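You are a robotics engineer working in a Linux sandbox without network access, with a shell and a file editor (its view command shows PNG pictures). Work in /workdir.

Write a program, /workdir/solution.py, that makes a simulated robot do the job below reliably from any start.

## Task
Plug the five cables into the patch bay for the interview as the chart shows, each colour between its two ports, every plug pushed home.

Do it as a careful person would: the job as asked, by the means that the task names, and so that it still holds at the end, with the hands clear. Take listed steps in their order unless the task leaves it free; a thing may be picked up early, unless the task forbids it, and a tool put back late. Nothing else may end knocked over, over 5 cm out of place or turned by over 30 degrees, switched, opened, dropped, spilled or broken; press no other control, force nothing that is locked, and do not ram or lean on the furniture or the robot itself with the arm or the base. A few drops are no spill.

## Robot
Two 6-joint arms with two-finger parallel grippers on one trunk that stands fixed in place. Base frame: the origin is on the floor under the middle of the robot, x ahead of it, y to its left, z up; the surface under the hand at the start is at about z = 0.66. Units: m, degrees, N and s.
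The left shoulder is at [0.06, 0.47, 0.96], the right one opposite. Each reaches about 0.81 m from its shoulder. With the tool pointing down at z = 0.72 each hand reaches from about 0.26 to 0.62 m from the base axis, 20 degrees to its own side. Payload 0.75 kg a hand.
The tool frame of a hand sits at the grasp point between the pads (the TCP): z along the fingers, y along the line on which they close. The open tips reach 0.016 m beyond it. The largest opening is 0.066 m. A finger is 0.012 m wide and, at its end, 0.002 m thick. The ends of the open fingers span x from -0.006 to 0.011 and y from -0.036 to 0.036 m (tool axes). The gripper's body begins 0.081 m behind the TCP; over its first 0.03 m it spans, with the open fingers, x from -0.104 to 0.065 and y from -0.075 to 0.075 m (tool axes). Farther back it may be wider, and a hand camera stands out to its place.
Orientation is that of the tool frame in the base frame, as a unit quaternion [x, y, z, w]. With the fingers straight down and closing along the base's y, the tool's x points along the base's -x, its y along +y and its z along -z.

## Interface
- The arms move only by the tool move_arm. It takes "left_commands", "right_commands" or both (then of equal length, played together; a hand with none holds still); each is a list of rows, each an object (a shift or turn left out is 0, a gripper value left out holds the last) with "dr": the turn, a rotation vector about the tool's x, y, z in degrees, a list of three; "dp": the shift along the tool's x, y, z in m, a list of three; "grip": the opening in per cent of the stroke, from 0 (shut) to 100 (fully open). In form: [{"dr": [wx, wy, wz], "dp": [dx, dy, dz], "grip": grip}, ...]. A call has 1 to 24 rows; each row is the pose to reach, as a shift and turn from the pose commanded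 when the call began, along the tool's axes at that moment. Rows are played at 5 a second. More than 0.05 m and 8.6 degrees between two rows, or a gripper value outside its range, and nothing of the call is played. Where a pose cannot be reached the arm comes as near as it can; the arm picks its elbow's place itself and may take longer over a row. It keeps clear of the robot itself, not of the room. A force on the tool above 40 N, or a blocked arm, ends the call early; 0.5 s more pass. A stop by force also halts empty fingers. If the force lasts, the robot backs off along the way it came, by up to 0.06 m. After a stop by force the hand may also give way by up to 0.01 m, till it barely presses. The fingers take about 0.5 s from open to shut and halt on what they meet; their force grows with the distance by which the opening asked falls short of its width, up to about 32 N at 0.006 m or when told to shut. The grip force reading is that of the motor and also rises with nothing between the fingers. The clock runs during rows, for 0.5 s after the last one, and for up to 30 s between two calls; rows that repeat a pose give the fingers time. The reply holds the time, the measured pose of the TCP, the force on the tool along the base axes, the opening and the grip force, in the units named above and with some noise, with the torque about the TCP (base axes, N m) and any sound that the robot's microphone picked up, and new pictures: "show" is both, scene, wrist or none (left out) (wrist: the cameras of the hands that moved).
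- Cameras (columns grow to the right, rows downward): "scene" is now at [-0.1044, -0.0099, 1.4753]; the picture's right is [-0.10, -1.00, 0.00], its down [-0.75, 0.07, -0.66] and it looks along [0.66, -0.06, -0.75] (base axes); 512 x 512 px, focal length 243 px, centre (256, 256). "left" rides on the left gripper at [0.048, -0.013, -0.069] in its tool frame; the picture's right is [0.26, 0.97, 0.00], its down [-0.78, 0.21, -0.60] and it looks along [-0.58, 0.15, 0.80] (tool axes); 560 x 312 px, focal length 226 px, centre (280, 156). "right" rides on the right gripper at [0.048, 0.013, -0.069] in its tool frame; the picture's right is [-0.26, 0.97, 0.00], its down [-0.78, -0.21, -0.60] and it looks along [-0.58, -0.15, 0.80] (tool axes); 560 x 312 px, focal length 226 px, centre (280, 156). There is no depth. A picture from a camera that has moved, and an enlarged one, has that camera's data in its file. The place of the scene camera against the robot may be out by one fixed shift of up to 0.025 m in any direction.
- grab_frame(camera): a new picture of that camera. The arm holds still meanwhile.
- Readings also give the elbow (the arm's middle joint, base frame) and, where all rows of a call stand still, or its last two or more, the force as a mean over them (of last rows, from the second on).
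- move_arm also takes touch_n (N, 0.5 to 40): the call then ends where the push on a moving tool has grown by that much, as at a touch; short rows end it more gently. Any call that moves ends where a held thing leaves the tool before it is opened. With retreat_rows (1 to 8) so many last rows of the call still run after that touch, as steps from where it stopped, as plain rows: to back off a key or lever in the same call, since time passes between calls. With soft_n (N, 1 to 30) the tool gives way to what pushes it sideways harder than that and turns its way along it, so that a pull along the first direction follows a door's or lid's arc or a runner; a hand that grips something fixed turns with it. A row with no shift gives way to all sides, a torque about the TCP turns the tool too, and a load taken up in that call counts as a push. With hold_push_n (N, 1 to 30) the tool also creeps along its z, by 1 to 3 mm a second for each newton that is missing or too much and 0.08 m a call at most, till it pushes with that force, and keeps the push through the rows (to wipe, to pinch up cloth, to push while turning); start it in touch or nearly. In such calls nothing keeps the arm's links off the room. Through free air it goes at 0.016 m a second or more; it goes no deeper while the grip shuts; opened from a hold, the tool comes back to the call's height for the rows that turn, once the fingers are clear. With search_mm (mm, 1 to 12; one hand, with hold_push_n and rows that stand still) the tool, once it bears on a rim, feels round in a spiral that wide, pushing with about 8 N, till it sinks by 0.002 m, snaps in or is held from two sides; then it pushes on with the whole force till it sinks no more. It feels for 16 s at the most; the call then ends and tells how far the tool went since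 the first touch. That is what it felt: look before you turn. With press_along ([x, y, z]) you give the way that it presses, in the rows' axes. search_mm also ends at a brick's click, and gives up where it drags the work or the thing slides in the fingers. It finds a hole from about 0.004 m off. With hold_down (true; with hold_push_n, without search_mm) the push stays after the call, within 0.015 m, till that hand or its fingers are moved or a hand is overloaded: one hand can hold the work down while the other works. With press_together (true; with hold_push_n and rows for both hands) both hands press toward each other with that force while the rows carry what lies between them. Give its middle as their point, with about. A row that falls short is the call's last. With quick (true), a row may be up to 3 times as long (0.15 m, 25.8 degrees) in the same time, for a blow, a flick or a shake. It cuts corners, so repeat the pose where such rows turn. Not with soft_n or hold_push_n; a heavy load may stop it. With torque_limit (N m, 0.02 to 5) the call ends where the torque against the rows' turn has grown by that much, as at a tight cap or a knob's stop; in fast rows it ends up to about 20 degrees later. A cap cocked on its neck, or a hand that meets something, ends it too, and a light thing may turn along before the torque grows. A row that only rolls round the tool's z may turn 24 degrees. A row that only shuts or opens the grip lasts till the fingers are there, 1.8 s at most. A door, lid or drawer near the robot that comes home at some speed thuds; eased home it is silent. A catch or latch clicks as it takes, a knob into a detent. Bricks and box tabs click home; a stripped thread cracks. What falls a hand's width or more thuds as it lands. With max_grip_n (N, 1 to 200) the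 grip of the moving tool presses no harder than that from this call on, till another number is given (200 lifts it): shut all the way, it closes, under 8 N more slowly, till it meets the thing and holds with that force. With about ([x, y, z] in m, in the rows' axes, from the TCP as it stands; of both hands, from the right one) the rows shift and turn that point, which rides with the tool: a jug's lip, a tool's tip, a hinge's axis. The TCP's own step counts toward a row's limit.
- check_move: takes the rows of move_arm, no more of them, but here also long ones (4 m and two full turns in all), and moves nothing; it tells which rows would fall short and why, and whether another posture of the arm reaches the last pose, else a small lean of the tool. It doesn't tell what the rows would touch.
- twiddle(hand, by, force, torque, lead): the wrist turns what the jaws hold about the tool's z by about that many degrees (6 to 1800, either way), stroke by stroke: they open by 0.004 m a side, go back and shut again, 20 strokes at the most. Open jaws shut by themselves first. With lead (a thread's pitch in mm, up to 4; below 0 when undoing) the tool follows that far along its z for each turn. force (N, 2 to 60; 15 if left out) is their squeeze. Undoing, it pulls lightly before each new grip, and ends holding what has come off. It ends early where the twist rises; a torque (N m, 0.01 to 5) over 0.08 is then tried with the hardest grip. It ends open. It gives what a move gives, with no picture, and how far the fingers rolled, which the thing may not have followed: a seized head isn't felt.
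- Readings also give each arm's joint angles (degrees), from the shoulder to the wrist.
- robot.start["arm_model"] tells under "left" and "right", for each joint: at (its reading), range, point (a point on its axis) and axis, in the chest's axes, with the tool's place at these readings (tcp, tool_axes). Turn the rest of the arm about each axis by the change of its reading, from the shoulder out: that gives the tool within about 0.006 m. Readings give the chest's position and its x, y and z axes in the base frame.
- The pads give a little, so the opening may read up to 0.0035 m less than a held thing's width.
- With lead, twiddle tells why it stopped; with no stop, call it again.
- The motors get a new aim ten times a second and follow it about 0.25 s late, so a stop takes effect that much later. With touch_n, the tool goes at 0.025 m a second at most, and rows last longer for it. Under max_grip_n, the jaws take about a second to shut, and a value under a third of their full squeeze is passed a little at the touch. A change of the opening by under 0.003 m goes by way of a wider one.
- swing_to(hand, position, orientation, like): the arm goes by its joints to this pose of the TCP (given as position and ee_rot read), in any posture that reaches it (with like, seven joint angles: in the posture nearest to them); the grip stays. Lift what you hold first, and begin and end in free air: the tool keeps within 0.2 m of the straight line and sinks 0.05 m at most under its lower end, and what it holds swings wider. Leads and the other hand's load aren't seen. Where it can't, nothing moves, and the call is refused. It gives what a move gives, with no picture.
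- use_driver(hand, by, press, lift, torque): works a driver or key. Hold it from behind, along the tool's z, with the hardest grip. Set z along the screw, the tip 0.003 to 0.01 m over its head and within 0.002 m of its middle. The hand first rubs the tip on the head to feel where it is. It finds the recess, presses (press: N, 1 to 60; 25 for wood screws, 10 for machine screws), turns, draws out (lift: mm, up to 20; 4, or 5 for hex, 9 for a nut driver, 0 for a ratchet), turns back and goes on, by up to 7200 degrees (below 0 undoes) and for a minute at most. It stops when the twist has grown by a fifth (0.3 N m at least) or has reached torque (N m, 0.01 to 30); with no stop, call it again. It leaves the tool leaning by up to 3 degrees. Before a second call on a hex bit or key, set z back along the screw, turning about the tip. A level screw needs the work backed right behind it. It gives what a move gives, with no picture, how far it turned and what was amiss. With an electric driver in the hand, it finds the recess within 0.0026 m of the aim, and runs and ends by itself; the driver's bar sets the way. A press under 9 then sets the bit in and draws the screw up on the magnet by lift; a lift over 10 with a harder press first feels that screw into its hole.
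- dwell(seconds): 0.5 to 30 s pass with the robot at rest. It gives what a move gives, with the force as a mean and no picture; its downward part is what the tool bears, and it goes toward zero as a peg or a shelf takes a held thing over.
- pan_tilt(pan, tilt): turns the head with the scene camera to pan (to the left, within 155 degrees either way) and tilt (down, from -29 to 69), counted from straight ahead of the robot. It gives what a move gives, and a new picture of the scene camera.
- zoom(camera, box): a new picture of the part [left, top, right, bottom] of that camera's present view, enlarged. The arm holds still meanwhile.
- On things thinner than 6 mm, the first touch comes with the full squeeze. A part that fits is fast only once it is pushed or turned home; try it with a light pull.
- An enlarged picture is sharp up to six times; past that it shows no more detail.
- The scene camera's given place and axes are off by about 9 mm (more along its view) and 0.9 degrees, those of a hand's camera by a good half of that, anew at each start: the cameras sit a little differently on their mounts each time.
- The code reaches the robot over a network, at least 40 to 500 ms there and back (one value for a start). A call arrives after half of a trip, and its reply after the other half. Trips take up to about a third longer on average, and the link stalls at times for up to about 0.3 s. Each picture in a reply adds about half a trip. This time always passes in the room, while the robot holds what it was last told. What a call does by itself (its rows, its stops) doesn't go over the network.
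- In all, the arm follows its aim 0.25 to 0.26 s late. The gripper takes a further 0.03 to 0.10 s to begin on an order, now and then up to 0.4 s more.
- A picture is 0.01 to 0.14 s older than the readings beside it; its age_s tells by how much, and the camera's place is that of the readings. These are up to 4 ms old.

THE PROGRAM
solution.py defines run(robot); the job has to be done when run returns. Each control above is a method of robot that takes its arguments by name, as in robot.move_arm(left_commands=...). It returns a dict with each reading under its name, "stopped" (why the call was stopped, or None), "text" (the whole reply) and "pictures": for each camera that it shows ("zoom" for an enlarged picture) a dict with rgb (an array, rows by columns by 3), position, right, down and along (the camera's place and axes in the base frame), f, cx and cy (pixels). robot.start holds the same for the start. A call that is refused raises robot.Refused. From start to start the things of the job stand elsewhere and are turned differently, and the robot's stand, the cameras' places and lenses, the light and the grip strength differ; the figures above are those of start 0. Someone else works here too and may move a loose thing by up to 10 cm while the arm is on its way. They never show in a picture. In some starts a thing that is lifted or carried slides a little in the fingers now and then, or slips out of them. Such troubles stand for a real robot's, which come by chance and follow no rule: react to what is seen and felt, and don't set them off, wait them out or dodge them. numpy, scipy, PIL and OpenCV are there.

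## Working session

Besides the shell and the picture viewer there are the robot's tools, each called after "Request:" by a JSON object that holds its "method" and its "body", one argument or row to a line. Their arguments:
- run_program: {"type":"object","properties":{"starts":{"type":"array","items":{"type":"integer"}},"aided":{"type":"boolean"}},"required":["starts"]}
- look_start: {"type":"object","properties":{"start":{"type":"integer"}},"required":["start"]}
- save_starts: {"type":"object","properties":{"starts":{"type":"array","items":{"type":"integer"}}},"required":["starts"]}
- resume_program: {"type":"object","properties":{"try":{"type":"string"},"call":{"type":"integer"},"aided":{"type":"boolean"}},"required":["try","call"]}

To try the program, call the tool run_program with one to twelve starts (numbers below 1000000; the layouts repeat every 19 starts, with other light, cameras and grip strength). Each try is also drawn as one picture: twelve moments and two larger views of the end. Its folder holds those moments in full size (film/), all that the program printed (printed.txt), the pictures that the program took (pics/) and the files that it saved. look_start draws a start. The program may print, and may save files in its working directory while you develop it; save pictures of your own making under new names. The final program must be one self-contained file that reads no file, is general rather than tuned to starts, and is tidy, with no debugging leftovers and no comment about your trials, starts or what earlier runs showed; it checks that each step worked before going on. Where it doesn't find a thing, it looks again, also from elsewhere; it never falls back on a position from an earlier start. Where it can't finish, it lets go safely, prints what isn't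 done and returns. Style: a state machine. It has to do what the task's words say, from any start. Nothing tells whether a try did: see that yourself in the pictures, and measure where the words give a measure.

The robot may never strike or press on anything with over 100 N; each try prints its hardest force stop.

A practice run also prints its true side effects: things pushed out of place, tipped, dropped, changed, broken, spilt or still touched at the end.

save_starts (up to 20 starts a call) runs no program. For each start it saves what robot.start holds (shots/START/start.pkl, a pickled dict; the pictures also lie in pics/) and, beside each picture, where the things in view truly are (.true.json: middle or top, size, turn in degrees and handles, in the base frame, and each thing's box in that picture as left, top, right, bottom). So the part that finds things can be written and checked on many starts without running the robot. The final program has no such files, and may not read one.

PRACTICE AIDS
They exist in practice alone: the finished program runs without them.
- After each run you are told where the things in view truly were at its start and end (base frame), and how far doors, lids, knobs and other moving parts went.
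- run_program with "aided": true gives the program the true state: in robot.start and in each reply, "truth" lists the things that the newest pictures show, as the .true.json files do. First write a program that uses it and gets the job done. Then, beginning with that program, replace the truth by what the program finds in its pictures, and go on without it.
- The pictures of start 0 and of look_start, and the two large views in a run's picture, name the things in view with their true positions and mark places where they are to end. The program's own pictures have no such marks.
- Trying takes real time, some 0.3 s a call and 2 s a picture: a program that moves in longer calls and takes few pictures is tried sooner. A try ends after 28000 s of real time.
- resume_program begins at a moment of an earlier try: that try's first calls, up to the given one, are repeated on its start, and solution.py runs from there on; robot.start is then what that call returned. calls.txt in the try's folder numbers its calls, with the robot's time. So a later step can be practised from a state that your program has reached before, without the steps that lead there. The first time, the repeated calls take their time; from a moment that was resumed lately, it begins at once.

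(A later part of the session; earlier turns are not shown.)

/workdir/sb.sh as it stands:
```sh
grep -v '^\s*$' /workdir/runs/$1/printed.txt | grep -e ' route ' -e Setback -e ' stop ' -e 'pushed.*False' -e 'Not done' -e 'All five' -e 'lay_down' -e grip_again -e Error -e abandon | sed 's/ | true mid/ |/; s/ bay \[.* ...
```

Request:
{"method": "run_program", "body": {
  "starts": [200,201,202,203,204,205,206,207,208,209,210,211],
  "aided": false
}}

```text
start 200: the program ran to its end; ended at 1053 s after 658 calls; force stops 0; side effects: none; picture: runs/029_start200/film.png
truly, at the start (base frame, m): red patch cable middle [0.373, 0.371, 0.667]; blue patch cable middle [0.386, 0.295, 0.667]; blue jack plug middle [0.533, 0.299, 0.671], turned -80.0 degrees; yellow patch cable middle [0.399, 0.218, 0.667]; yellow jack plug middle [0.54, 0.262, 0.671], turned -80.0 degrees; yellow jack plug middle [0.546, 0.222, 0.671], turned -80.0 degrees; green patch cable middle [0.39, -0.447, 0.667]; green jack plug middle [0.53, -0.401, 0.671], turned -79.0 degrees; green jack plug middle [0.537, -0.44, 0.671], turned -79.0 degrees; purple patch cable middle [0.404, -0.524, 0.667]; purple jack plug middle [0.544, -0.477, 0.671], turned -79.0 degrees; purple jack plug middle [0.552, -0.517, 0.671], turned -79.0 degrees; patch bay middle [0.565, -0.11, 0.704], turned -90.0 degrees; wide cable tray middle [0.421, 0.301, 0.666], turned -80.0 degrees; narrow cable tray middle [0.433, -0.479, 0.666], turned -79.0 degrees
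truly, at the end (base frame, m): red patch cable middle [0.359, -0.1, 0.684]; red jack plug middle [0.489, -0.082, 0.705], turned 104.0 degrees; red jack plug middle [0.485, -0.153, 0.705], turned 87.0 degrees; blue patch cable middle [0.358, -0.095, 0.683]; blue jack plug middle [0.491, -0.046, 0.705], turned 98.0 degrees; blue jack plug middle [0.487, -0.118, 0.705], turned 87.0 degrees; yellow patch cable middle [0.381, -0.116, 0.68]; yellow jack plug middle [0.493, -0.01, 0.705], turned -93.0 degrees; yellow jack plug middle [0.482, -0.225, 0.705], turned -93.0 degrees; green patch cable middle [0.378, -0.074, 0.687]; green jack plug middle [0.495, 0.026, 0.705], turned -89.0 degrees; green jack plug middle [0.484, -0.189, 0.705], turned -93.0 degrees; purple patch cable middle [0.434, -0.122, 0.708]; purple jack plug middle [0.497, 0.062, 0.705], turned -83.0 degrees; purple jack plug middle [0.48, -0.261, 0.705], turned -93.0 degrees; narrow cable tray middle [0.433, -0.479, 0.666], turned -79.0 degrees
The chart says: MIX purple, MUSIC green, CALLER yellow, GUEST blue, HOST red, TRACK 1 blue, TRACK 2 red, TRACK 3 green, TRACK 4 yellow, PHONES purple
All five cables are plugged in as the chart shows.

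start 201: the program ran to its end; ended at 900 s after 654 calls; force stops 0; side effects: none; picture: runs/029_start201/film.png
truly, at the start (base frame, m): red patch cable middle [0.334, 0.484, 0.667]; red jack plug middle [0.48, 0.509, 0.671], turned -88.0 degrees; red jack plug middle [0.481, 0.469, 0.671], turned -88.0 degrees; blue patch cable middle [0.336, 0.406, 0.667]; blue jack plug middle [0.482, 0.431, 0.671], turned -88.0 degrees; blue jack plug middle [0.483, 0.391, 0.671], turned -88.0 degrees; yellow patch cable middle [0.339, 0.329, 0.667]; yellow jack plug middle [0.485, 0.353, 0.671], turned -88.0 degrees; yellow jack plug middle [0.486, 0.313, 0.671], turned -88.0 degrees; green patch cable middle [0.418, -0.341, 0.667]; green jack plug middle [0.566, -0.352, 0.671], turned -102.0 degrees; green jack plug middle [0.557, -0.391, 0.671], turned -102.0 degrees; purple patch cable middle [0.402, -0.417, 0.667]; purple jack plug middle [0.549, -0.428, 0.671], turned -102.0 degrees; purple jack plug middle [0.541, -0.468, 0.671], turned -102.0 degrees; patch bay middle [0.515, -0.01, 0.704], turned -90.0 degrees
truly, at the end (base frame, m): red patch cable middle [0.294, -0.012, 0.686]; red jack plug middle [0.431, 0.007, 0.705], turned -89.0 degrees; red jack plug middle [0.431, -0.065, 0.705], turned -90.0 degrees; blue patch cable middle [0.295, -0.004, 0.679]; blue jack plug middle [0.431, 0.043, 0.705], turned -89.0 degrees; blue jack plug middle [0.431, -0.029, 0.705], turned -90.0 degrees; yellow patch cable middle [0.326, -0.03, 0.682]; yellow jack plug middle [0.43, 0.079, 0.705], turned -89.0 degrees; yellow jack plug middle [0.431, -0.137, 0.705], turned -90.0 degrees; green patch cable middle [0.355, -0.039, 0.694]; green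 jack plug middle [0.43, 0.115, 0.705], turned -89.0 degrees; green jack plug middle [0.431, -0.101, 0.705], turned -90.0 degrees; purple patch cable middle [0.347, -0.01, 0.696]; purple jack plug middle [0.43, 0.151, 0.705], turned -89.0 degrees; purple jack plug middle [0.432, -0.173, 0.705], turned -90.0 degrees; wide cable tray middle [0.373, 0.408, 0.666], turned -88.0 degrees
The chart says: MIX purple, MUSIC green, CALLER yellow, GUEST blue, HOST red, TRACK 1 blue, TRACK 2 red, TRACK 3 green, TRACK 4 yellow, PHONES purple
All five cables are plugged in as the chart shows.

start 202: the program ran to its end; ended at 969 s after 669 calls; force stops 0; side effects: none; picture: runs/029_start202/film.png
truly, at the start (base frame, m): red patch cable middle [0.335, 0.346, 0.667]; red jack plug middle [0.482, 0.361, 0.671], turned -92.0 degrees; red jack plug middle [0.48, 0.321, 0.671], turned -92.0 degrees; blue patch cable middle [0.332, 0.268, 0.667]; blue jack plug middle [0.479, 0.283, 0.671], turned -92.0 degrees; blue jack plug middle [0.478, 0.243, 0.671], turned -92.0 degrees; yellow patch cable middle [0.329, 0.19, 0.667]; yellow jack plug middle [0.476, 0.205, 0.671], turned -92.0 degrees; yellow jack plug middle [0.475, 0.165, 0.671], turned -92.0 degrees; green patch cable middle [0.323, -0.453, 0.667]; green jack plug middle [0.471, -0.452, 0.671], turned -97.0 degrees; green jack plug middle [0.466, -0.492, 0.671], turned -97.0 degrees; purple patch cable middle [0.313, -0.531, 0.667]; purple jack plug middle [0.461, -0.529, 0.671], turned -97.0 degrees; purple jack plug middle [0.456, -0.569, 0.671], turned -97.0 degrees; patch bay middle [0.515, -0.11, 0.704], turned -90.0 degrees
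truly, at the end (base frame, m): red patch cable middle [0.295, -0.13, 0.688]; red jack plug middle [0.431, -0.091, 0.705], turned 98.0 degrees; red jack plug middle [0.431, -0.163, 0.705], turned 90.0 degrees; blue patch cable middle [0.305, -0.12, 0.681]; blue jack plug middle [0.431, -0.055, 0.705], turned 99.0 degrees; blue jack plug middle [0.431, -0.127, 0.705], turned 90.0 degrees; yellow patch cable middle [0.331, -0.122, 0.679]; yellow jack plug middle [0.432, -0.019, 0.705], turned -90.0 degrees; yellow jack plug middle [0.43, -0.235, 0.705], turned -95.0 degrees; green patch cable middle [0.325, -0.088, 0.691]; green jack plug middle [0.432, 0.017, 0.705], turned -87.0 degrees; green jack plug middle [0.43, -0.199, 0.705], turned -91.0 degrees; purple patch cable middle [0.339, -0.108, 0.695]; purple jack plug middle [0.432, 0.053, 0.705], turned -90.0 degrees; purple jack plug middle [0.43, -0.271, 0.705], turned -91.0 degrees; narrow cable tray middle [0.355, -0.497, 0.666], turned -97.0 degrees
The chart says: MIX purple, MUSIC green, CALLER yellow, GUEST blue, HOST red, TRACK 1 blue, TRACK 2 red, TRACK 3 green, TRACK 4 yellow, PHONES purple
All five cables are plugged in as the chart shows.

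start 203: the program ran to its end; ended at 909 s after 647 calls; force stops 0; side effects: none; picture: runs/029_start203/film.png
truly, at the start (base frame, m): red patch cable middle [0.323, 0.468, 0.667]; red jack plug middle [0.466, 0.505, 0.671], turned -83.0 degrees; red jack plug middle [0.471, 0.465, 0.671], turned -83.0 degrees; blue patch cable middle [0.332, 0.391, 0.667]; blue jack plug middle [0.475, 0.428, 0.671], turned -83.0 degrees; blue jack plug middle [0.479, 0.388, 0.671], turned -83.0 degrees; yellow patch cable middle [0.341, 0.314, 0.667]; yellow jack plug middle [0.484, 0.35, 0.671], turned -83.0 degrees; yellow jack plug middle [0.488, 0.31, 0.671], turned -83.0 degrees; green patch cable middle [0.401, -0.34, 0.667]; green jack plug middle [0.544, -0.301, 0.671], turned -82.0 degrees; purple patch cable middle [0.412, -0.418, 0.667]; wide cable tray middle [0.368, 0.395, 0.666], turned -83.0 degrees; patch bay middle [0.515, -0.01, 0.704], turned -90.0 degrees; narrow cable tray middle [0.443, -0.374, 0.666], turned -82.0 degrees
truly, at the end (base frame, m): red patch cable middle [0.302, 0.001, 0.688]; red jack plug middle [0.434, 0.006, 0.705], turned -89.0 degrees; red jack plug middle [0.435, -0.066, 0.705], turned -88.0 degrees; blue patch cable middle [0.298, -0.003, 0.68]; blue jack plug middle [0.434, 0.042, 0.705], turned -89.0 degrees; blue jack plug middle [0.434, -0.03, 0.705], turned -89.0 degrees; yellow patch cable middle [0.326, -0.03, 0.682]; yellow jack plug middle [0.433, 0.078, 0.705], turned -89.0 degrees; yellow jack plug middle [0.435, -0.138, 0.705], turned -90.0 degrees; green patch cable middle [0.32, 0.003, 0.688]; green jack plug middle [0.433, 0.114, 0.705], turned -89.0 degrees; green jack plug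 middle [0.435, -0.102, 0.705], turned -90.0 degrees; purple patch cable middle [0.348, -0.012, 0.695]; purple jack plug middle [0.432, 0.15, 0.705], turned -78.0 degrees; purple jack plug middle [0.436, -0.174, 0.705], turned -90.0 degrees; wide cable tray middle [0.368, 0.395, 0.666], turned -83.0 degrees
The chart says: MIX purple, MUSIC green, CALLER yellow, GUEST blue, HOST red, TRACK 1 blue, TRACK 2 red, TRACK 3 green, TRACK 4 yellow, PHONES purple
All five cables are plugged in as the chart shows.

start 204: the program ran to its end; ended at 998 s after 673 calls; force stops 0; side effects: none; picture: runs/029_start204/film.png
truly, at the start (base frame, m): red patch cable middle [0.377, 0.398, 0.667]; red jack plug middle [0.525, 0.394, 0.671], turned -99.0 degrees; red jack plug middle [0.518, 0.354, 0.671], turned -99.0 degrees; blue patch cable middle [0.364, 0.321, 0.667]; blue jack plug middle [0.512, 0.317, 0.671], turned -99.0 degrees; blue jack plug middle [0.505, 0.277, 0.671], turned -99.0 degrees; yellow patch cable middle [0.352, 0.244, 0.667]; yellow jack plug middle [0.499, 0.24, 0.671], turned -99.0 degrees; yellow jack plug middle [0.493, 0.2, 0.671], turned -99.0 degrees; green patch cable middle [0.391, -0.462, 0.667]; green jack plug middle [0.535, -0.426, 0.671], turned -84.0 degrees; green jack plug middle [0.539, -0.466, 0.671], turned -84.0 degrees; purple patch cable middle [0.4, -0.539, 0.667]; purple jack plug middle [0.543, -0.504, 0.671], turned -84.0 degrees; purple jack plug middle [0.547, -0.544, 0.671], turned -84.0 degrees; wide cable tray middle [0.4, 0.315, 0.666], turned -99.0 degrees
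truly, at the end (base frame, m): red patch cable middle [0.349, -0.138, 0.689]; red jack plug middle [0.481, -0.091, 0.705], turned 103.0 degrees; red jack plug middle [0.48, -0.163, 0.705], turned 101.0 degrees; blue patch cable middle [0.353, -0.121, 0.683]; blue jack plug middle [0.481, -0.055, 0.705], turned 104.0 degrees; blue jack plug middle [0.48, -0.127, 0.705], turned 90.0 degrees; yellow patch cable middle [0.381, -0.129, 0.68]; yellow jack plug middle [0.481, -0.019, 0.705], turned -99.0 degrees; yellow jack plug middle [0.48, -0.235, 0.705], turned 93.0 degrees; green patch cable middle [0.372, -0.09, 0.687]; green jack plug middle [0.481, 0.017, 0.705], turned -90.0 degrees; green jack plug middle [0.48, -0.199, 0.705], turned -91.0 degrees; purple patch cable middle [0.417, -0.137, 0.706]; purple jack plug middle [0.481, 0.053, 0.705], turned -90.0 degrees; purple jack plug middle [0.48, -0.271, 0.705], turned -91.0 degrees; narrow cable tray middle [0.432, -0.497, 0.666], turned -84.0 degrees
The chart says: MIX purple, MUSIC green, CALLER yellow, GUEST blue, HOST red, TRACK 1 blue, TRACK 2 red, TRACK 3 green, TRACK 4 yellow, PHONES purple
All five cables are plugged in as the chart shows.

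start 205: the program ran to its end; ended at 807 s after 645 calls; force stops 0; side effects: none; picture: runs/029_start205/film.png
truly, at the start (base frame, m): red patch cable middle [0.438, 0.374, 0.667]; red jack plug middle [0.586, 0.365, 0.671], turned -102.0 degrees; red jack plug middle [0.578, 0.326, 0.671], turned -102.0 degrees; blue patch cable middle [0.423, 0.298, 0.667]; blue jack plug middle [0.57, 0.289, 0.671], turned -102.0 degrees; blue jack plug middle [0.562, 0.249, 0.671], turned -102.0 degrees; yellow patch cable middle [0.407, 0.222, 0.667]; yellow jack plug middle [0.555, 0.212, 0.671], turned -102.0 degrees; yellow jack plug middle [0.547, 0.173, 0.671], turned -102.0 degrees; green patch cable middle [0.451, -0.427, 0.667]; green jack plug middle [0.596, -0.398, 0.671], turned -87.0 degrees; green jack plug middle [0.599, -0.438, 0.671], turned -87.0 degrees; purple patch cable middle [0.456, -0.505, 0.667]; purple jack plug middle [0.601, -0.476, 0.671], turned -87.0 degrees; wide cable tray middle [0.458, 0.291, 0.666], turned -102.0 degrees; patch bay middle [0.565, -0.11, 0.704], turned -90.0 degrees
truly, at the end (base frame, m): red patch cable middle [0.345, -0.105, 0.68]; red jack plug middle [0.48, -0.092, 0.705], turned 95.0 degrees; red jack plug middle [0.48, -0.164, 0.705], turned -90.0 degrees; blue patch cable middle [0.345, -0.105, 0.679]; blue jack plug middle [0.48, -0.056, 0.705], turned -90.0 degrees; blue jack plug middle [0.48, -0.128, 0.705], turned -90.0 degrees; yellow patch cable middle [0.377, -0.132, 0.681]; yellow jack plug middle [0.48, -0.02, 0.705], turned -90.0 degrees; yellow jack plug middle [0.48, -0.236, 0.705], turned -94.0 degrees; green patch cable middle [0.361, -0.092, 0.688]; green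 jack plug middle [0.48, 0.016, 0.705], turned -90.0 degrees; green jack plug middle [0.48, -0.2, 0.705], turned -90.0 degrees; purple patch cable middle [0.433, -0.139, 0.713]; purple jack plug middle [0.48, 0.052, 0.705], turned 90.0 degrees; purple jack plug middle [0.48, -0.272, 0.705], turned -90.0 degrees; narrow cable tray middle [0.491, -0.463, 0.666], turned -86.0 degrees
The chart says: MIX purple, MUSIC green, CALLER yellow, GUEST blue, HOST red, TRACK 1 blue, TRACK 2 red, TRACK 3 green, TRACK 4 yellow, PHONES purple
Setback in approach: the right camera does not find the bay
Setback in approach: the right camera does not find the bay
All five cables are plugged in as the chart shows.

start 206: the program ran to its end; ended at 781 s after 662 calls; force stops 0; side effects: none; picture: runs/029_start206/film.png
truly, at the start (base frame, m): red patch cable middle [0.421, 0.395, 0.667]; red jack plug middle [0.565, 0.428, 0.671], turned -85.0 degrees; red jack plug middle [0.568, 0.388, 0.671], turned -85.0 degrees; blue patch cable middle [0.427, 0.317, 0.667]; blue jack plug middle [0.571, 0.35, 0.671], turned -85.0 degrees; blue jack plug middle [0.575, 0.31, 0.671], turned -85.0 degrees; yellow patch cable middle [0.434, 0.24, 0.667]; yellow jack plug middle [0.578, 0.272, 0.671], turned -85.0 degrees; yellow jack plug middle [0.582, 0.232, 0.671], turned -85.0 degrees; green patch cable middle [0.392, -0.447, 0.667]; green jack plug middle [0.54, -0.447, 0.671], turned -98.0 degrees; green jack plug middle [0.534, -0.487, 0.671], turned -98.0 degrees; purple patch cable middle [0.382, -0.525, 0.667]; purple jack plug middle [0.529, -0.525, 0.671], turned -98.0 degrees; purple jack plug middle [0.524, -0.564, 0.671], turned -98.0 degrees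; patch bay middle [0.565, -0.11, 0.704], turned -90.0 degrees
truly, at the end (base frame, m): red patch cable middle [0.347, -0.108, 0.683]; red jack plug middle [0.482, -0.089, 0.705], turned 140.0 degrees; red jack plug middle [0.481, -0.161, 0.705], turned -91.0 degrees; blue patch cable middle [0.352, -0.106, 0.683]; blue jack plug middle [0.482, -0.053, 0.705], turned 174.0 degrees; blue jack plug middle [0.481, -0.125, 0.705], turned 89.0 degrees; yellow patch cable middle [0.371, -0.126, 0.679]; yellow jack plug middle [0.483, -0.017, 0.705], turned -90.0 degrees; yellow jack plug middle [0.48, -0.233, 0.705], turned -91.0 degrees; green patch cable middle [0.411, -0.127, 0.7]; green jack plug middle [0.483, 0.019, 0.705], turned -91.0 degrees; green jack plug middle [0.481, -0.197, 0.705], turned -91.0 degrees; purple patch cable middle [0.398, -0.102, 0.699]; purple jack plug middle [0.484, 0.055, 0.705], turned -89.0 degrees; purple jack plug middle [0.48, -0.269, 0.705], turned -91.0 degrees; narrow cable tray middle [0.423, -0.491, 0.666], turned -98.0 degrees
The chart says: MIX purple, MUSIC green, CALLER yellow, GUEST blue, HOST red, TRACK 1 blue, TRACK 2 red, TRACK 3 green, TRACK 4 yellow, PHONES purple
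All five cables are plugged in as the chart shows.

start 207: the program ran to its end; ended at 1108 s after 707 calls; force stops 1, the hardest at 40 N; side effects: none; picture: runs/029_start207/film.png
truly, at the start (base frame, m): red patch cable middle [0.354, 0.338, 0.667]; red jack plug middle [0.5, 0.358, 0.671], turned -90.0 degrees; red jack plug middle [0.5, 0.318, 0.671], turned -90.0 degrees; blue patch cable middle [0.354, 0.26, 0.667]; blue jack plug middle [0.5, 0.28, 0.671], turned -90.0 degrees; blue jack plug middle [0.5, 0.24, 0.671], turned -90.0 degrees; yellow patch cable middle [0.354, 0.182, 0.667]; yellow jack plug middle [0.5, 0.202, 0.671], turned -90.0 degrees; yellow jack plug middle [0.5, 0.162, 0.671], turned -90.0 degrees; green patch cable middle [0.415, -0.428, 0.667]; green jack plug middle [0.561, -0.41, 0.671], turned -91.0 degrees; green jack plug middle [0.561, -0.45, 0.671], turned -91.0 degrees; purple patch cable middle [0.414, -0.506, 0.667]; purple jack plug middle [0.56, -0.528, 0.671], turned -91.0 degrees; wide cable tray middle [0.39, 0.26, 0.666], turned -90.0 degrees; patch bay middle [0.565, -0.11, 0.704], turned -90.0 degrees
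truly, at the end (base frame, m): red patch cable middle [0.352, -0.148, 0.685]; red jack plug middle [0.48, -0.094, 0.705], turned 99.0 degrees; red jack plug middle [0.481, -0.166, 0.705], turned 91.0 degrees; blue patch cable middle [0.347, -0.09, 0.677]; blue jack plug middle [0.48, -0.058, 0.705], turned 117.0 degrees; blue jack plug middle [0.481, -0.13, 0.705], turned -116.0 degrees; yellow patch cable middle [0.385, -0.132, 0.681]; yellow jack plug middle [0.479, -0.023, 0.705], turned -120.0 degrees; yellow jack plug middle [0.482, -0.238, 0.705], turned -93.0 degrees; green patch cable middle [0.36, -0.098, 0.69]; green jack plug middle [0.479, 0.014, 0.705], turned -89.0 degrees; green jack plug middle [0.482, -0.202, 0.705], turned -89.0 degrees; purple patch cable middle [0.408, -0.141, 0.705]; purple jack plug middle [0.478, 0.05, 0.705], turned -89.0 degrees; purple jack plug middle [0.483, -0.274, 0.705], turned -90.0 degrees; narrow cable tray middle [0.452, -0.467, 0.666], turned -91.0 degrees
The chart says: MIX purple, MUSIC green, CALLER yellow, GUEST blue, HOST red, TRACK 1 blue, TRACK 2 red, TRACK 3 green, TRACK 4 yellow, PHONES purple
All five cables are plugged in as the chart shows.

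start 208: the program ran to its end; ended at 828 s after 659 calls; force stops 0; side effects: none; picture: runs/029_start208/film.png
truly, at the start (base frame, m): red patch cable middle [0.407, 0.354, 0.667]; red jack plug middle [0.553, 0.371, 0.671], turned -91.0 degrees; red jack plug middle [0.553, 0.331, 0.671], turned -91.0 degrees; blue patch cable middle [0.405, 0.276, 0.667]; blue jack plug middle [0.552, 0.293, 0.671], turned -91.0 degrees; blue jack plug middle [0.551, 0.253, 0.671], turned -91.0 degrees; yellow patch cable middle [0.403, 0.199, 0.667]; yellow jack plug middle [0.55, 0.215, 0.671], turned -91.0 degrees; yellow jack plug middle [0.549, 0.175, 0.671], turned -91.0 degrees; green patch cable middle [0.342, -0.454, 0.667]; green jack plug middle [0.485, -0.416, 0.671], turned -83.0 degrees; green jack plug middle [0.49, -0.456, 0.671], turned -83.0 degrees; purple patch cable middle [0.352, -0.531, 0.667]; purple jack plug middle [0.494, -0.493, 0.671], turned -83.0 degrees; purple jack plug middle [0.499, -0.533, 0.671], turned -83.0 degrees; patch bay middle [0.515, -0.11, 0.704], turned -90.0 degrees
truly, at the end (base frame, m): red patch cable middle [0.302, -0.107, 0.688]; red jack plug middle [0.439, -0.084, 0.705], turned -93.0 degrees; red jack plug middle [0.435, -0.156, 0.705], turned -139.0 degrees; blue patch cable middle [0.303, -0.093, 0.679]; blue jack plug middle [0.441, -0.049, 0.705], turned -92.0 degrees; blue jack plug middle [0.437, -0.12, 0.705], turned -93.0 degrees; yellow patch cable middle [0.337, -0.115, 0.681]; yellow jack plug middle [0.442, -0.013, 0.705], turned -92.0 degrees; yellow jack plug middle [0.432, -0.228, 0.705], turned -100.0 degrees; green patch cable middle [0.335, -0.081, 0.694];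 green jack plug middle [0.444, 0.023, 0.705], turned -90.0 degrees; green jack plug middle [0.434, -0.192, 0.705], turned -93.0 degrees; purple patch cable middle [0.385, -0.121, 0.707]; purple jack plug middle [0.446, 0.059, 0.705], turned -92.0 degrees; purple jack plug middle [0.43, -0.264, 0.705], turned -93.0 degrees; narrow cable tray middle [0.385, -0.488, 0.666], turned -83.0 degrees
The chart says: MIX purple, MUSIC green, CALLER yellow, GUEST blue, HOST red, TRACK 1 blue, TRACK 2 red, TRACK 3 green, TRACK 4 yellow, PHONES purple
All five cables are plugged in as the chart shows.

start 209: the program ran to its end; ended at 1030 s after 702 calls; force stops 1, the hardest at 40 N; side effects: none; picture: runs/029_start209/film.png
truly, at the start (base frame, m): red patch cable middle [0.359, 0.361, 0.667]; red jack plug middle [0.502, 0.4, 0.671], turned -83.0 degrees; red jack plug middle [0.507, 0.36, 0.671], turned -83.0 degrees; blue patch cable middle [0.369, 0.283, 0.667]; blue jack plug middle [0.512, 0.322, 0.671], turned -83.0 degrees; blue jack plug middle [0.517, 0.283, 0.671], turned -83.0 degrees; yellow patch cable middle [0.379, 0.206, 0.667]; yellow jack plug middle [0.522, 0.245, 0.671], turned -83.0 degrees; yellow jack plug middle [0.527, 0.205, 0.671], turned -83.0 degrees; green patch cable middle [0.411, -0.474, 0.667]; green jack plug middle [0.558, -0.46, 0.671], turned -92.0 degrees; green jack plug middle [0.557, -0.5, 0.671], turned -92.0 degrees; purple patch cable middle [0.408, -0.552, 0.667]; purple jack plug middle [0.555, -0.538, 0.671], turned -92.0 degrees; purple jack plug middle [0.554, -0.578, 0.671], turned -92.0 degrees; patch bay middle [0.565, -0.11, 0.704], turned -90.0 degrees
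truly, at the end (base frame, m): red patch cable middle [0.356, -0.109, 0.686]; red jack plug middle [0.485, -0.086, 0.705], turned 97.0 degrees; red jack plug middle [0.483, -0.158, 0.705], turned 89.0 degrees; blue patch cable middle [0.355, -0.109, 0.685]; blue jack plug middle [0.486, -0.05, 0.705], turned 97.0 degrees; blue jack plug middle [0.484, -0.122, 0.705], turned 88.0 degrees; yellow patch cable middle [0.385, -0.123, 0.68]; yellow jack plug middle [0.487, -0.014, 0.705], turned -108.0 degrees; yellow jack plug middle [0.481, -0.23, 0.705], turned -97.0 degrees; green patch cable middle [0.37, -0.086, 0.697]; green jack plug middle [0.488, 0.022, 0.705], turned -91.0 degrees; green jack plug middle [0.482, -0.194, 0.705], turned -92.0 degrees; purple patch cable middle [0.416, -0.133, 0.705]; purple jack plug middle [0.489, 0.058, 0.705], turned -105.0 degrees; purple jack plug middle [0.48, -0.266, 0.705], turned -92.0 degrees; narrow cable tray middle [0.447, -0.515, 0.666], turned -92.0 degrees
The chart says: MIX purple, MUSIC green, CALLER yellow, GUEST blue, HOST red, TRACK 1 blue, TRACK 2 red, TRACK 3 green, TRACK 4 yellow, PHONES purple
All five cables are plugged in as the chart shows.

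start 210: the program ran to its end; ended at 772 s after 659 calls; force stops 0; side effects: none; picture: runs/029_start210/film.png
truly, at the start (base frame, m): red patch cable middle [0.411, 0.369, 0.667]; red jack plug middle [0.557, 0.391, 0.671], turned -89.0 degrees; red jack plug middle [0.557, 0.351, 0.671], turned -89.0 degrees; blue patch cable middle [0.411, 0.292, 0.667]; blue jack plug middle [0.558, 0.313, 0.671], turned -89.0 degrees; blue jack plug middle [0.558, 0.273, 0.671], turned -89.0 degrees; yellow patch cable middle [0.412, 0.214, 0.667]; yellow jack plug middle [0.559, 0.235, 0.671], turned -89.0 degrees; yellow jack plug middle [0.559, 0.195, 0.671], turned -89.0 degrees; green patch cable middle [0.425, -0.454, 0.667]; green jack plug middle [0.572, -0.45, 0.671], turned -96.0 degrees; green jack plug middle [0.568, -0.49, 0.671], turned -96.0 degrees; purple patch cable middle [0.416, -0.531, 0.667]; purple jack plug middle [0.564, -0.527, 0.671], turned -96.0 degrees; purple jack plug middle [0.559, -0.567, 0.671], turned -96.0 degrees; patch bay middle [0.565, -0.11, 0.704], turned -90.0 degrees
truly, at the end (base frame, m): red patch cable middle [0.35, -0.094, 0.681]; red jack plug middle [0.483, -0.088, 0.705], turned 94.0 degrees; red jack plug middle [0.482, -0.16, 0.705], turned -78.0 degrees; blue patch cable middle [0.347, -0.099, 0.681]; blue jack plug middle [0.484, -0.052, 0.705], turned 105.0 degrees; blue jack plug middle [0.482, -0.124, 0.705], turned -100.0 degrees; yellow patch cable middle [0.381, -0.124, 0.68]; yellow jack plug middle [0.484, -0.017, 0.705], turned -91.0 degrees; yellow jack plug middle [0.48, -0.232, 0.705], turned -95.0 degrees; green patch cable middle [0.367, -0.085, 0.683]; green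 jack plug middle [0.485, 0.02, 0.705], turned -91.0 degrees; green jack plug middle [0.481, -0.196, 0.705], turned -91.0 degrees; purple patch cable middle [0.399, -0.102, 0.697]; purple jack plug middle [0.486, 0.056, 0.705], turned -92.0 degrees; purple jack plug middle [0.48, -0.268, 0.705], turned -92.0 degrees; narrow cable tray middle [0.456, -0.497, 0.666], turned -96.0 degrees
The chart says: MIX purple, MUSIC green, CALLER yellow, GUEST blue, HOST red, TRACK 1 blue, TRACK 2 red, TRACK 3 green, TRACK 4 yellow, PHONES purple
All five cables are plugged in as the chart shows.

start 211: the program ran to its end; ended at 791 s after 672 calls; force stops 0; side effects: none; picture: runs/029_start211/film.png
truly, at the start (base frame, m): red patch cable middle [0.403, 0.376, 0.667]; red jack plug middle [0.546, 0.337, 0.671], turned -98.0 degrees; blue patch cable middle [0.393, 0.299, 0.667]; blue jack plug middle [0.54, 0.299, 0.671], turned -98.0 degrees; blue jack plug middle [0.535, 0.26, 0.671], turned -98.0 degrees; yellow patch cable middle [0.382, 0.222, 0.667]; yellow jack plug middle [0.53, 0.222, 0.671], turned -98.0 degrees; yellow jack plug middle [0.524, 0.182, 0.671], turned -98.0 degrees; green patch cable middle [0.392, -0.462, 0.667]; green jack plug middle [0.539, -0.463, 0.671], turned -98.0 degrees; green jack plug middle [0.534, -0.503, 0.671], turned -98.0 degrees; purple patch cable middle [0.381, -0.54, 0.667]; purple jack plug middle [0.529, -0.54, 0.671], turned -98.0 degrees; purple jack plug middle [0.523, -0.58, 0.671], turned -98.0 degrees; patch bay middle [0.565, -0.11, 0.704], turned -90.0 degrees; wide cable tray middle [0.429, 0.294, 0.666], turned -98.0 degrees
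truly, at the end (base frame, m): red patch cable middle [0.351, -0.125, 0.691]; red jack plug middle [0.483, -0.089, 0.705], turned 97.0 degrees; red jack plug middle [0.481, -0.161, 0.705], turned 89.0 degrees; blue patch cable middle [0.355, -0.112, 0.682]; blue jack plug middle [0.483, -0.053, 0.705], turned 98.0 degrees; blue jack plug middle [0.482, -0.125, 0.705], turned 91.0 degrees; yellow patch cable middle [0.383, -0.127, 0.68]; yellow jack plug middle [0.484, -0.017, 0.705], turned 144.0 degrees; yellow jack plug middle [0.48, -0.233, 0.705], turned 111.0 degrees; green patch cable middle [0.365, -0.088, 0.684]; green jack plug middle [0.484, 0.019, 0.705], turned -91.0 degrees; green jack plug middle [0.481, -0.197, 0.705], turned -91.0 degrees; purple patch cable middle [0.396, -0.104, 0.695]; purple jack plug middle [0.485, 0.055, 0.705], turned -91.0 degrees; purple jack plug middle [0.48, -0.269, 0.705], turned -91.0 degrees; narrow cable tray middle [0.422, -0.506, 0.666], turned -98.0 degrees
The chart says: MIX purple, MUSIC green, CALLER yellow, GUEST blue, HOST red, TRACK 1 blue, TRACK 2 red, TRACK 3 green, TRACK 4 yellow, PHONES purple
All five cables are plugged in as the chart shows.
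```

```bash
cd /workdir; ls runs/029_start207 runs/029_start207/film | head -40; head -5 runs/029_start207/calls.txt | cut -c1-200; for s in 200 201 202 203 204 205 206 207 208 209 210 211; do echo "== $s"; grep -i -e 'limit' -e 'left the tool' -e thud -e blocked runs/029_start$s/calls.txt | cut -c1-200 | head -5; done; cmp solution.py runs/029_start211/solution.py && echo same
```

```text
runs/029_start207:
calls.txt
film
film.png
pics
printed.txt
solution.py

runs/029_start207/film:
00_0s.png
01_29s.png
02_81s.png
03_118s.png
04_168s.png
05_264s.png
06_369s.png
07_570s.png
08_671s.png
09_785s.png
10_969s.png
11_1108s.png
1 1.1 s move_arm
2 3.2 s swing_to
3 3.6 s grab_frame
4 5.3 s move_arm
5 7.1 s swing_to
== 200
== 201
== 202
== 203
== 204
== 205
== 206
== 207
== 208
== 209
== 210
== 211
same
```

View /workdir/runs/029_start207/film.png

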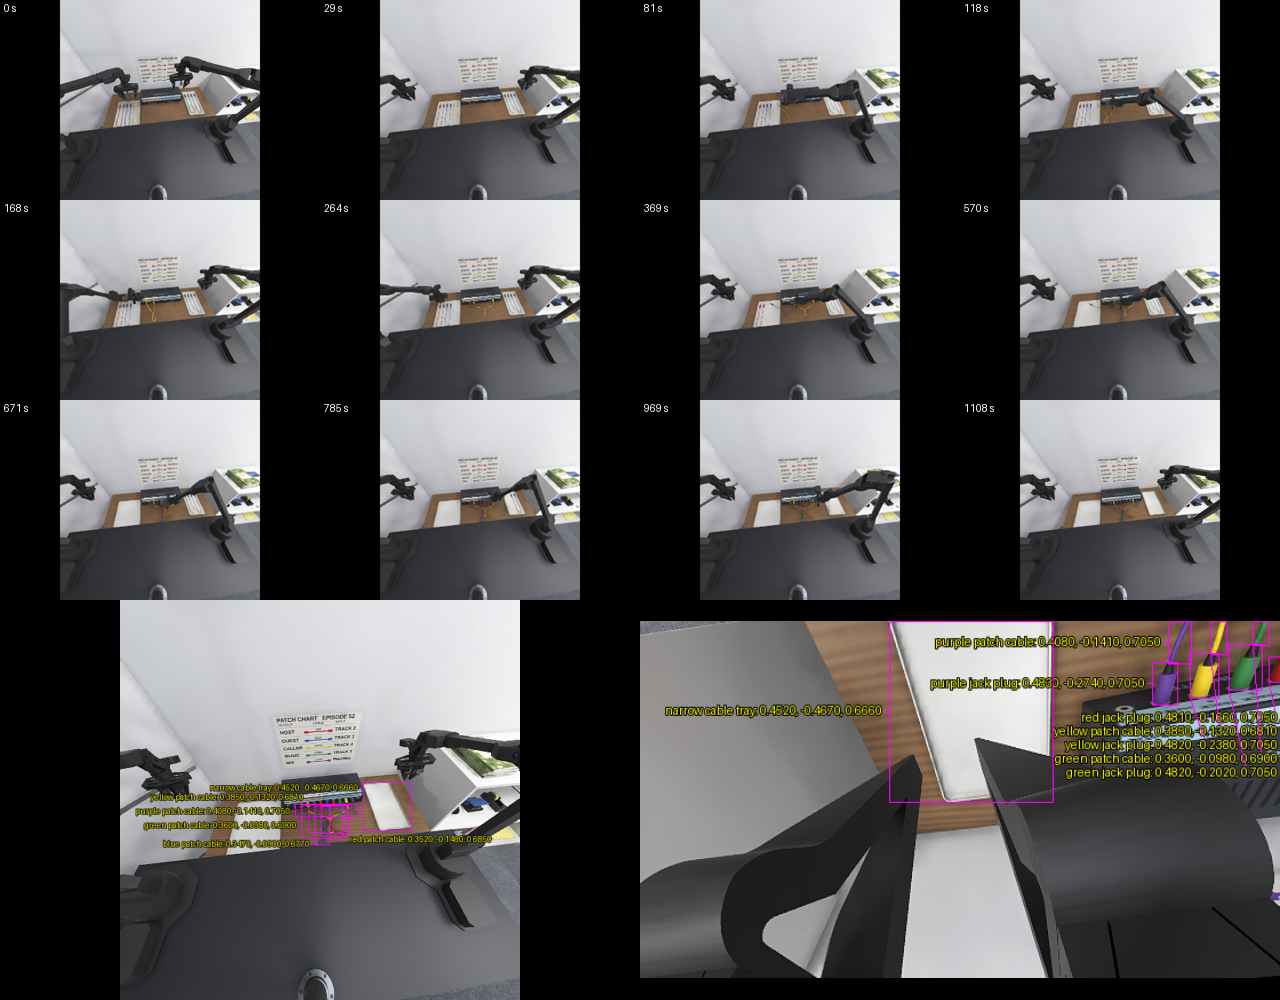

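```bash
cd /workdir && ls runs/029_start207/pics | wc -l; ls runs/029_start207/pics | tail -4; awk '{$1="";$2="";print}' runs/029_start20[79]/calls.txt | sort | uniq -c | sort -rn | cut -c1-160 | head -12; python - <<'E'
import glob,cv2,numpy as np
ims=[]
for s in range(200,212):
    f=sorted(glob.glob(f'runs/029_start{s}/pics/*zoom*.png')+glob.glob(f'runs/029_start{s}/pics/*zoom*.jpg'))
    im=cv2.imread(f[-1]); h,w=im.shape[:2]
    im=cv2.resize(im[int(h*.27):int(h*.80)],(530,280)); cv2.putText(im,str(s)+' '+f[-1].split('/')[-1],(5,20),0,0.6,(0,0,255),2); ims.append(im)
cv2.imwrite('end12.png',np.vstack([np.hstack(ims[i:i+3]) for i in range(0,12,3)]))
E
```

```text
378
742_zoom.json
742_zoom.png
765_zoom.json
765_zoom.png
    893   s move_arm
    296   s zoom
    135   s swing_to
     74   s grab_frame
```

View /workdir/end12.png

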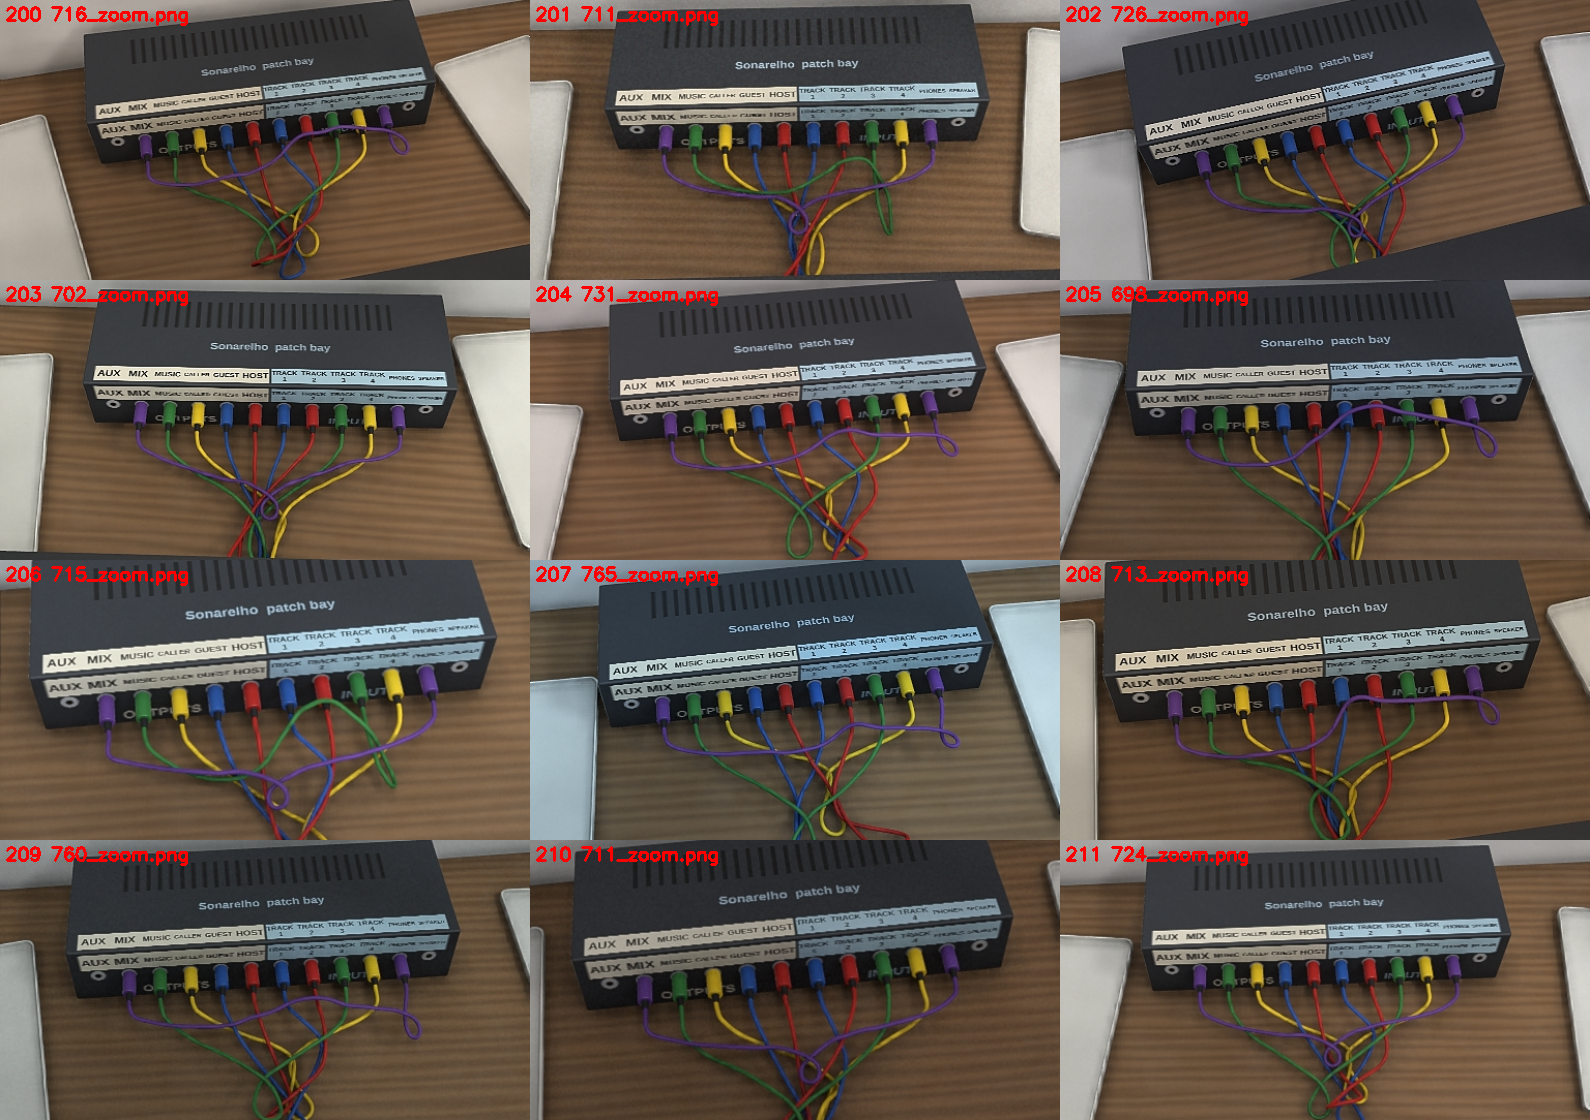

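```bash
cd /workdir && cp solution.py final_029.py && cp dev_029.py solution.py && md5sum final_029.py runs/029_start207/solution.py
```

```text
667be9c914114bf4f4c0e1cc4c2a2811  final_029.py
667be9c914114bf4f4c0e1cc4c2a2811  runs/029_start207/solution.py
```

Request:
{"method": "run_program", "body": {
  "starts": [207,209,205],
  "aided": true
}}

```text
start 207: the program ran to its end; ended at 1094 s after 701 calls; force stops 0; side effects: none; picture: runs/030_start207/film.png
truly, at the start (base frame, m): red patch cable middle [0.354, 0.338, 0.667]; red jack plug middle [0.5, 0.358, 0.671], turned -90.0 degrees; red jack plug middle [0.5, 0.318, 0.671], turned -90.0 degrees; blue patch cable middle [0.354, 0.26, 0.667]; blue jack plug middle [0.5, 0.28, 0.671], turned -90.0 degrees; blue jack plug middle [0.5, 0.24, 0.671], turned -90.0 degrees; yellow patch cable middle [0.354, 0.182, 0.667]; yellow jack plug middle [0.5, 0.202, 0.671], turned -90.0 degrees; yellow jack plug middle [0.5, 0.162, 0.671], turned -90.0 degrees; green patch cable middle [0.415, -0.428, 0.667]; green jack plug middle [0.561, -0.41, 0.671], turned -91.0 degrees; green jack plug middle [0.561, -0.45, 0.671], turned -91.0 degrees; purple patch cable middle [0.414, -0.506, 0.667]; purple jack plug middle [0.56, -0.528, 0.671], turned -91.0 degrees; wide cable tray middle [0.39, 0.26, 0.666], turned -90.0 degrees; patch bay middle [0.565, -0.11, 0.704], turned -90.0 degrees
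truly, at the end (base frame, m): red patch cable middle [0.348, -0.136, 0.683]; red jack plug middle [0.482, -0.097, 0.705], turned 96.0 degrees; red jack plug middle [0.484, -0.169, 0.705], turned 92.0 degrees; blue patch cable middle [0.35, -0.093, 0.676]; blue jack plug middle [0.481, -0.061, 0.705], turned 105.0 degrees; blue jack plug middle [0.483, -0.133, 0.705], turned -99.0 degrees; yellow patch cable middle [0.389, -0.137, 0.681]; yellow jack plug middle [0.48, -0.025, 0.705], turned -115.0 degrees; yellow jack plug middle [0.486, -0.241, 0.705], turned -91.0 degrees; green patch cable middle [0.364, -0.101, 0.686]; green jack plug middle [0.479, 0.011, 0.705], turned -88.0 degrees; green jack plug middle [0.485, -0.205, 0.705], turned -89.0 degrees; purple patch cable middle [0.408, -0.141, 0.702]; purple jack plug middle [0.478, 0.047, 0.705], turned -89.0 degrees; purple jack plug middle [0.487, -0.276, 0.705], turned -89.0 degrees; narrow cable tray middle [0.452, -0.467, 0.666], turned -91.0 degrees

start 209: the program ran to its end; ended at 990 s after 670 calls; force stops 1, the hardest at 40 N; side effects: none; picture: runs/030_start209/film.png
truly, at the start (base frame, m): red patch cable middle [0.359, 0.361, 0.667]; red jack plug middle [0.502, 0.4, 0.671], turned -83.0 degrees; red jack plug middle [0.507, 0.36, 0.671], turned -83.0 degrees; blue patch cable middle [0.369, 0.283, 0.667]; blue jack plug middle [0.512, 0.322, 0.671], turned -83.0 degrees; blue jack plug middle [0.517, 0.283, 0.671], turned -83.0 degrees; yellow patch cable middle [0.379, 0.206, 0.667]; yellow jack plug middle [0.522, 0.245, 0.671], turned -83.0 degrees; yellow jack plug middle [0.527, 0.205, 0.671], turned -83.0 degrees; green patch cable middle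 [0.411, -0.474, 0.667]; green jack plug middle [0.558, -0.46, 0.671], turned -92.0 degrees; green jack plug middle [0.557, -0.5, 0.671], turned -92.0 degrees; purple patch cable middle [0.408, -0.552, 0.667]; purple jack plug middle [0.555, -0.538, 0.671], turned -92.0 degrees; purple jack plug middle [0.554, -0.578, 0.671], turned -92.0 degrees; patch bay middle [0.565, -0.11, 0.704], turned -90.0 degrees
truly, at the end (base frame, m): red patch cable middle [0.349, -0.127, 0.691]; red jack plug middle [0.481, -0.091, 0.705], turned 99.0 degrees; red jack plug middle [0.48, -0.163, 0.705], turned 90.0 degrees; blue patch cable middle [0.353, -0.118, 0.684]; blue jack plug middle [0.481, -0.055, 0.705], turned 97.0 degrees; blue jack plug middle [0.48, -0.127, 0.705], turned 90.0 degrees; yellow patch cable middle [0.384, -0.126, 0.68]; yellow jack plug middle [0.481, -0.019, 0.705], turned -145.0 degrees; yellow jack plug middle [0.48, -0.234, 0.705], turned -98.0 degrees; green patch cable middle [0.402, -0.133, 0.697]; green jack plug middle [0.481, 0.017, 0.705], turned 91.0 degrees; green jack plug middle [0.48, -0.198, 0.705], turned -91.0 degrees; purple patch cable middle [0.428, -0.136, 0.708]; purple jack plug middle [0.481, 0.053, 0.705], turned -89.0 degrees; purple jack plug middle [0.48, -0.271, 0.705], turned -91.0 degrees; narrow cable tray middle [0.448, -0.515, 0.666], turned -92.0 degrees

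start 205: the program ran to its end; ended at 802 s after 636 calls; force stops 0; side effects: none; picture: runs/030_start205/film.png
truly, at the start (base frame, m): red patch cable middle [0.438, 0.374, 0.667]; red jack plug middle [0.586, 0.365, 0.671], turned -102.0 degrees; red jack plug middle [0.578, 0.326, 0.671], turned -102.0 degrees; blue patch cable middle [0.423, 0.298, 0.667]; blue jack plug middle [0.57, 0.289, 0.671], turned -102.0 degrees; blue jack plug middle [0.562, 0.249, 0.671], turned -102.0 degrees; yellow patch cable middle [0.407, 0.222, 0.667]; yellow jack plug middle [0.555, 0.212, 0.671], turned -102.0 degrees; yellow jack plug middle [0.547, 0.173, 0.671], turned -102.0 degrees; green patch cable middle [0.451, -0.427, 0.667]; green jack plug middle [0.596, -0.398, 0.671], turned -87.0 degrees; green jack plug middle [0.599, -0.438, 0.671], turned -87.0 degrees; purple patch cable middle [0.456, -0.505, 0.667]; purple jack plug middle [0.601, -0.476, 0.671], turned -87.0 degrees; wide cable tray middle [0.458, 0.291, 0.666], turned -102.0 degrees; patch bay middle [0.565, -0.11, 0.704], turned -90.0 degrees
truly, at the end (base frame, m): red patch cable middle [0.345, -0.105, 0.681]; red jack plug middle [0.48, -0.091, 0.705], turned 94.0 degrees; red jack plug middle [0.48, -0.163, 0.705], turned 58.0 degrees; blue patch cable middle [0.345, -0.105, 0.68]; blue jack plug middle [0.48, -0.056, 0.705], turned -90.0 degrees; blue jack plug middle [0.48, -0.127, 0.705], turned -90.0 degrees; yellow patch cable middle [0.376, -0.13, 0.681]; yellow jack plug middle [0.481, -0.02, 0.705], turned -90.0 degrees; yellow jack plug middle [0.48, -0.235, 0.705], turned -94.0 degrees; green patch cable middle [0.362, -0.092, 0.687]; green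 jack plug middle [0.481, 0.016, 0.705], turned -90.0 degrees; green jack plug middle [0.48, -0.199, 0.705], turned -91.0 degrees; purple patch cable middle [0.424, -0.134, 0.708]; purple jack plug middle [0.481, 0.052, 0.705], turned -97.0 degrees; purple jack plug middle [0.48, -0.271, 0.705], turned -91.0 degrees; narrow cable tray middle [0.491, -0.463, 0.666], turned -87.0 degrees
```

```bash
cd /workdir && cp final_029.py solution.py && md5sum solution.py && for s in 207 209 205; do echo == $s; sh sb.sh 030_start$s 150 | grep -e Setback -e stop -e tug -e 'All five' -e 'Not done' -e lay_down -e False -e grip_again; done
```

```text
667be9c914114bf4f4c0e1cc4c2a2811  solution.py
== 207
161 #101 l stop the force on the tool changed by as much as was asked; the commanded pose now li
All five cables are plugged in as the chart shows.
== 209
540 #369 l stop the force on the tool passed its limit at 40 N (the readings are from after the 
601 #413 r pushed 2.655 False | [2.0 2.0 -1.0] yaw -2 tilt 0
All five cables are plugged in as the chart shows.
== 205
All five cables are plugged in as the chart shows.
```

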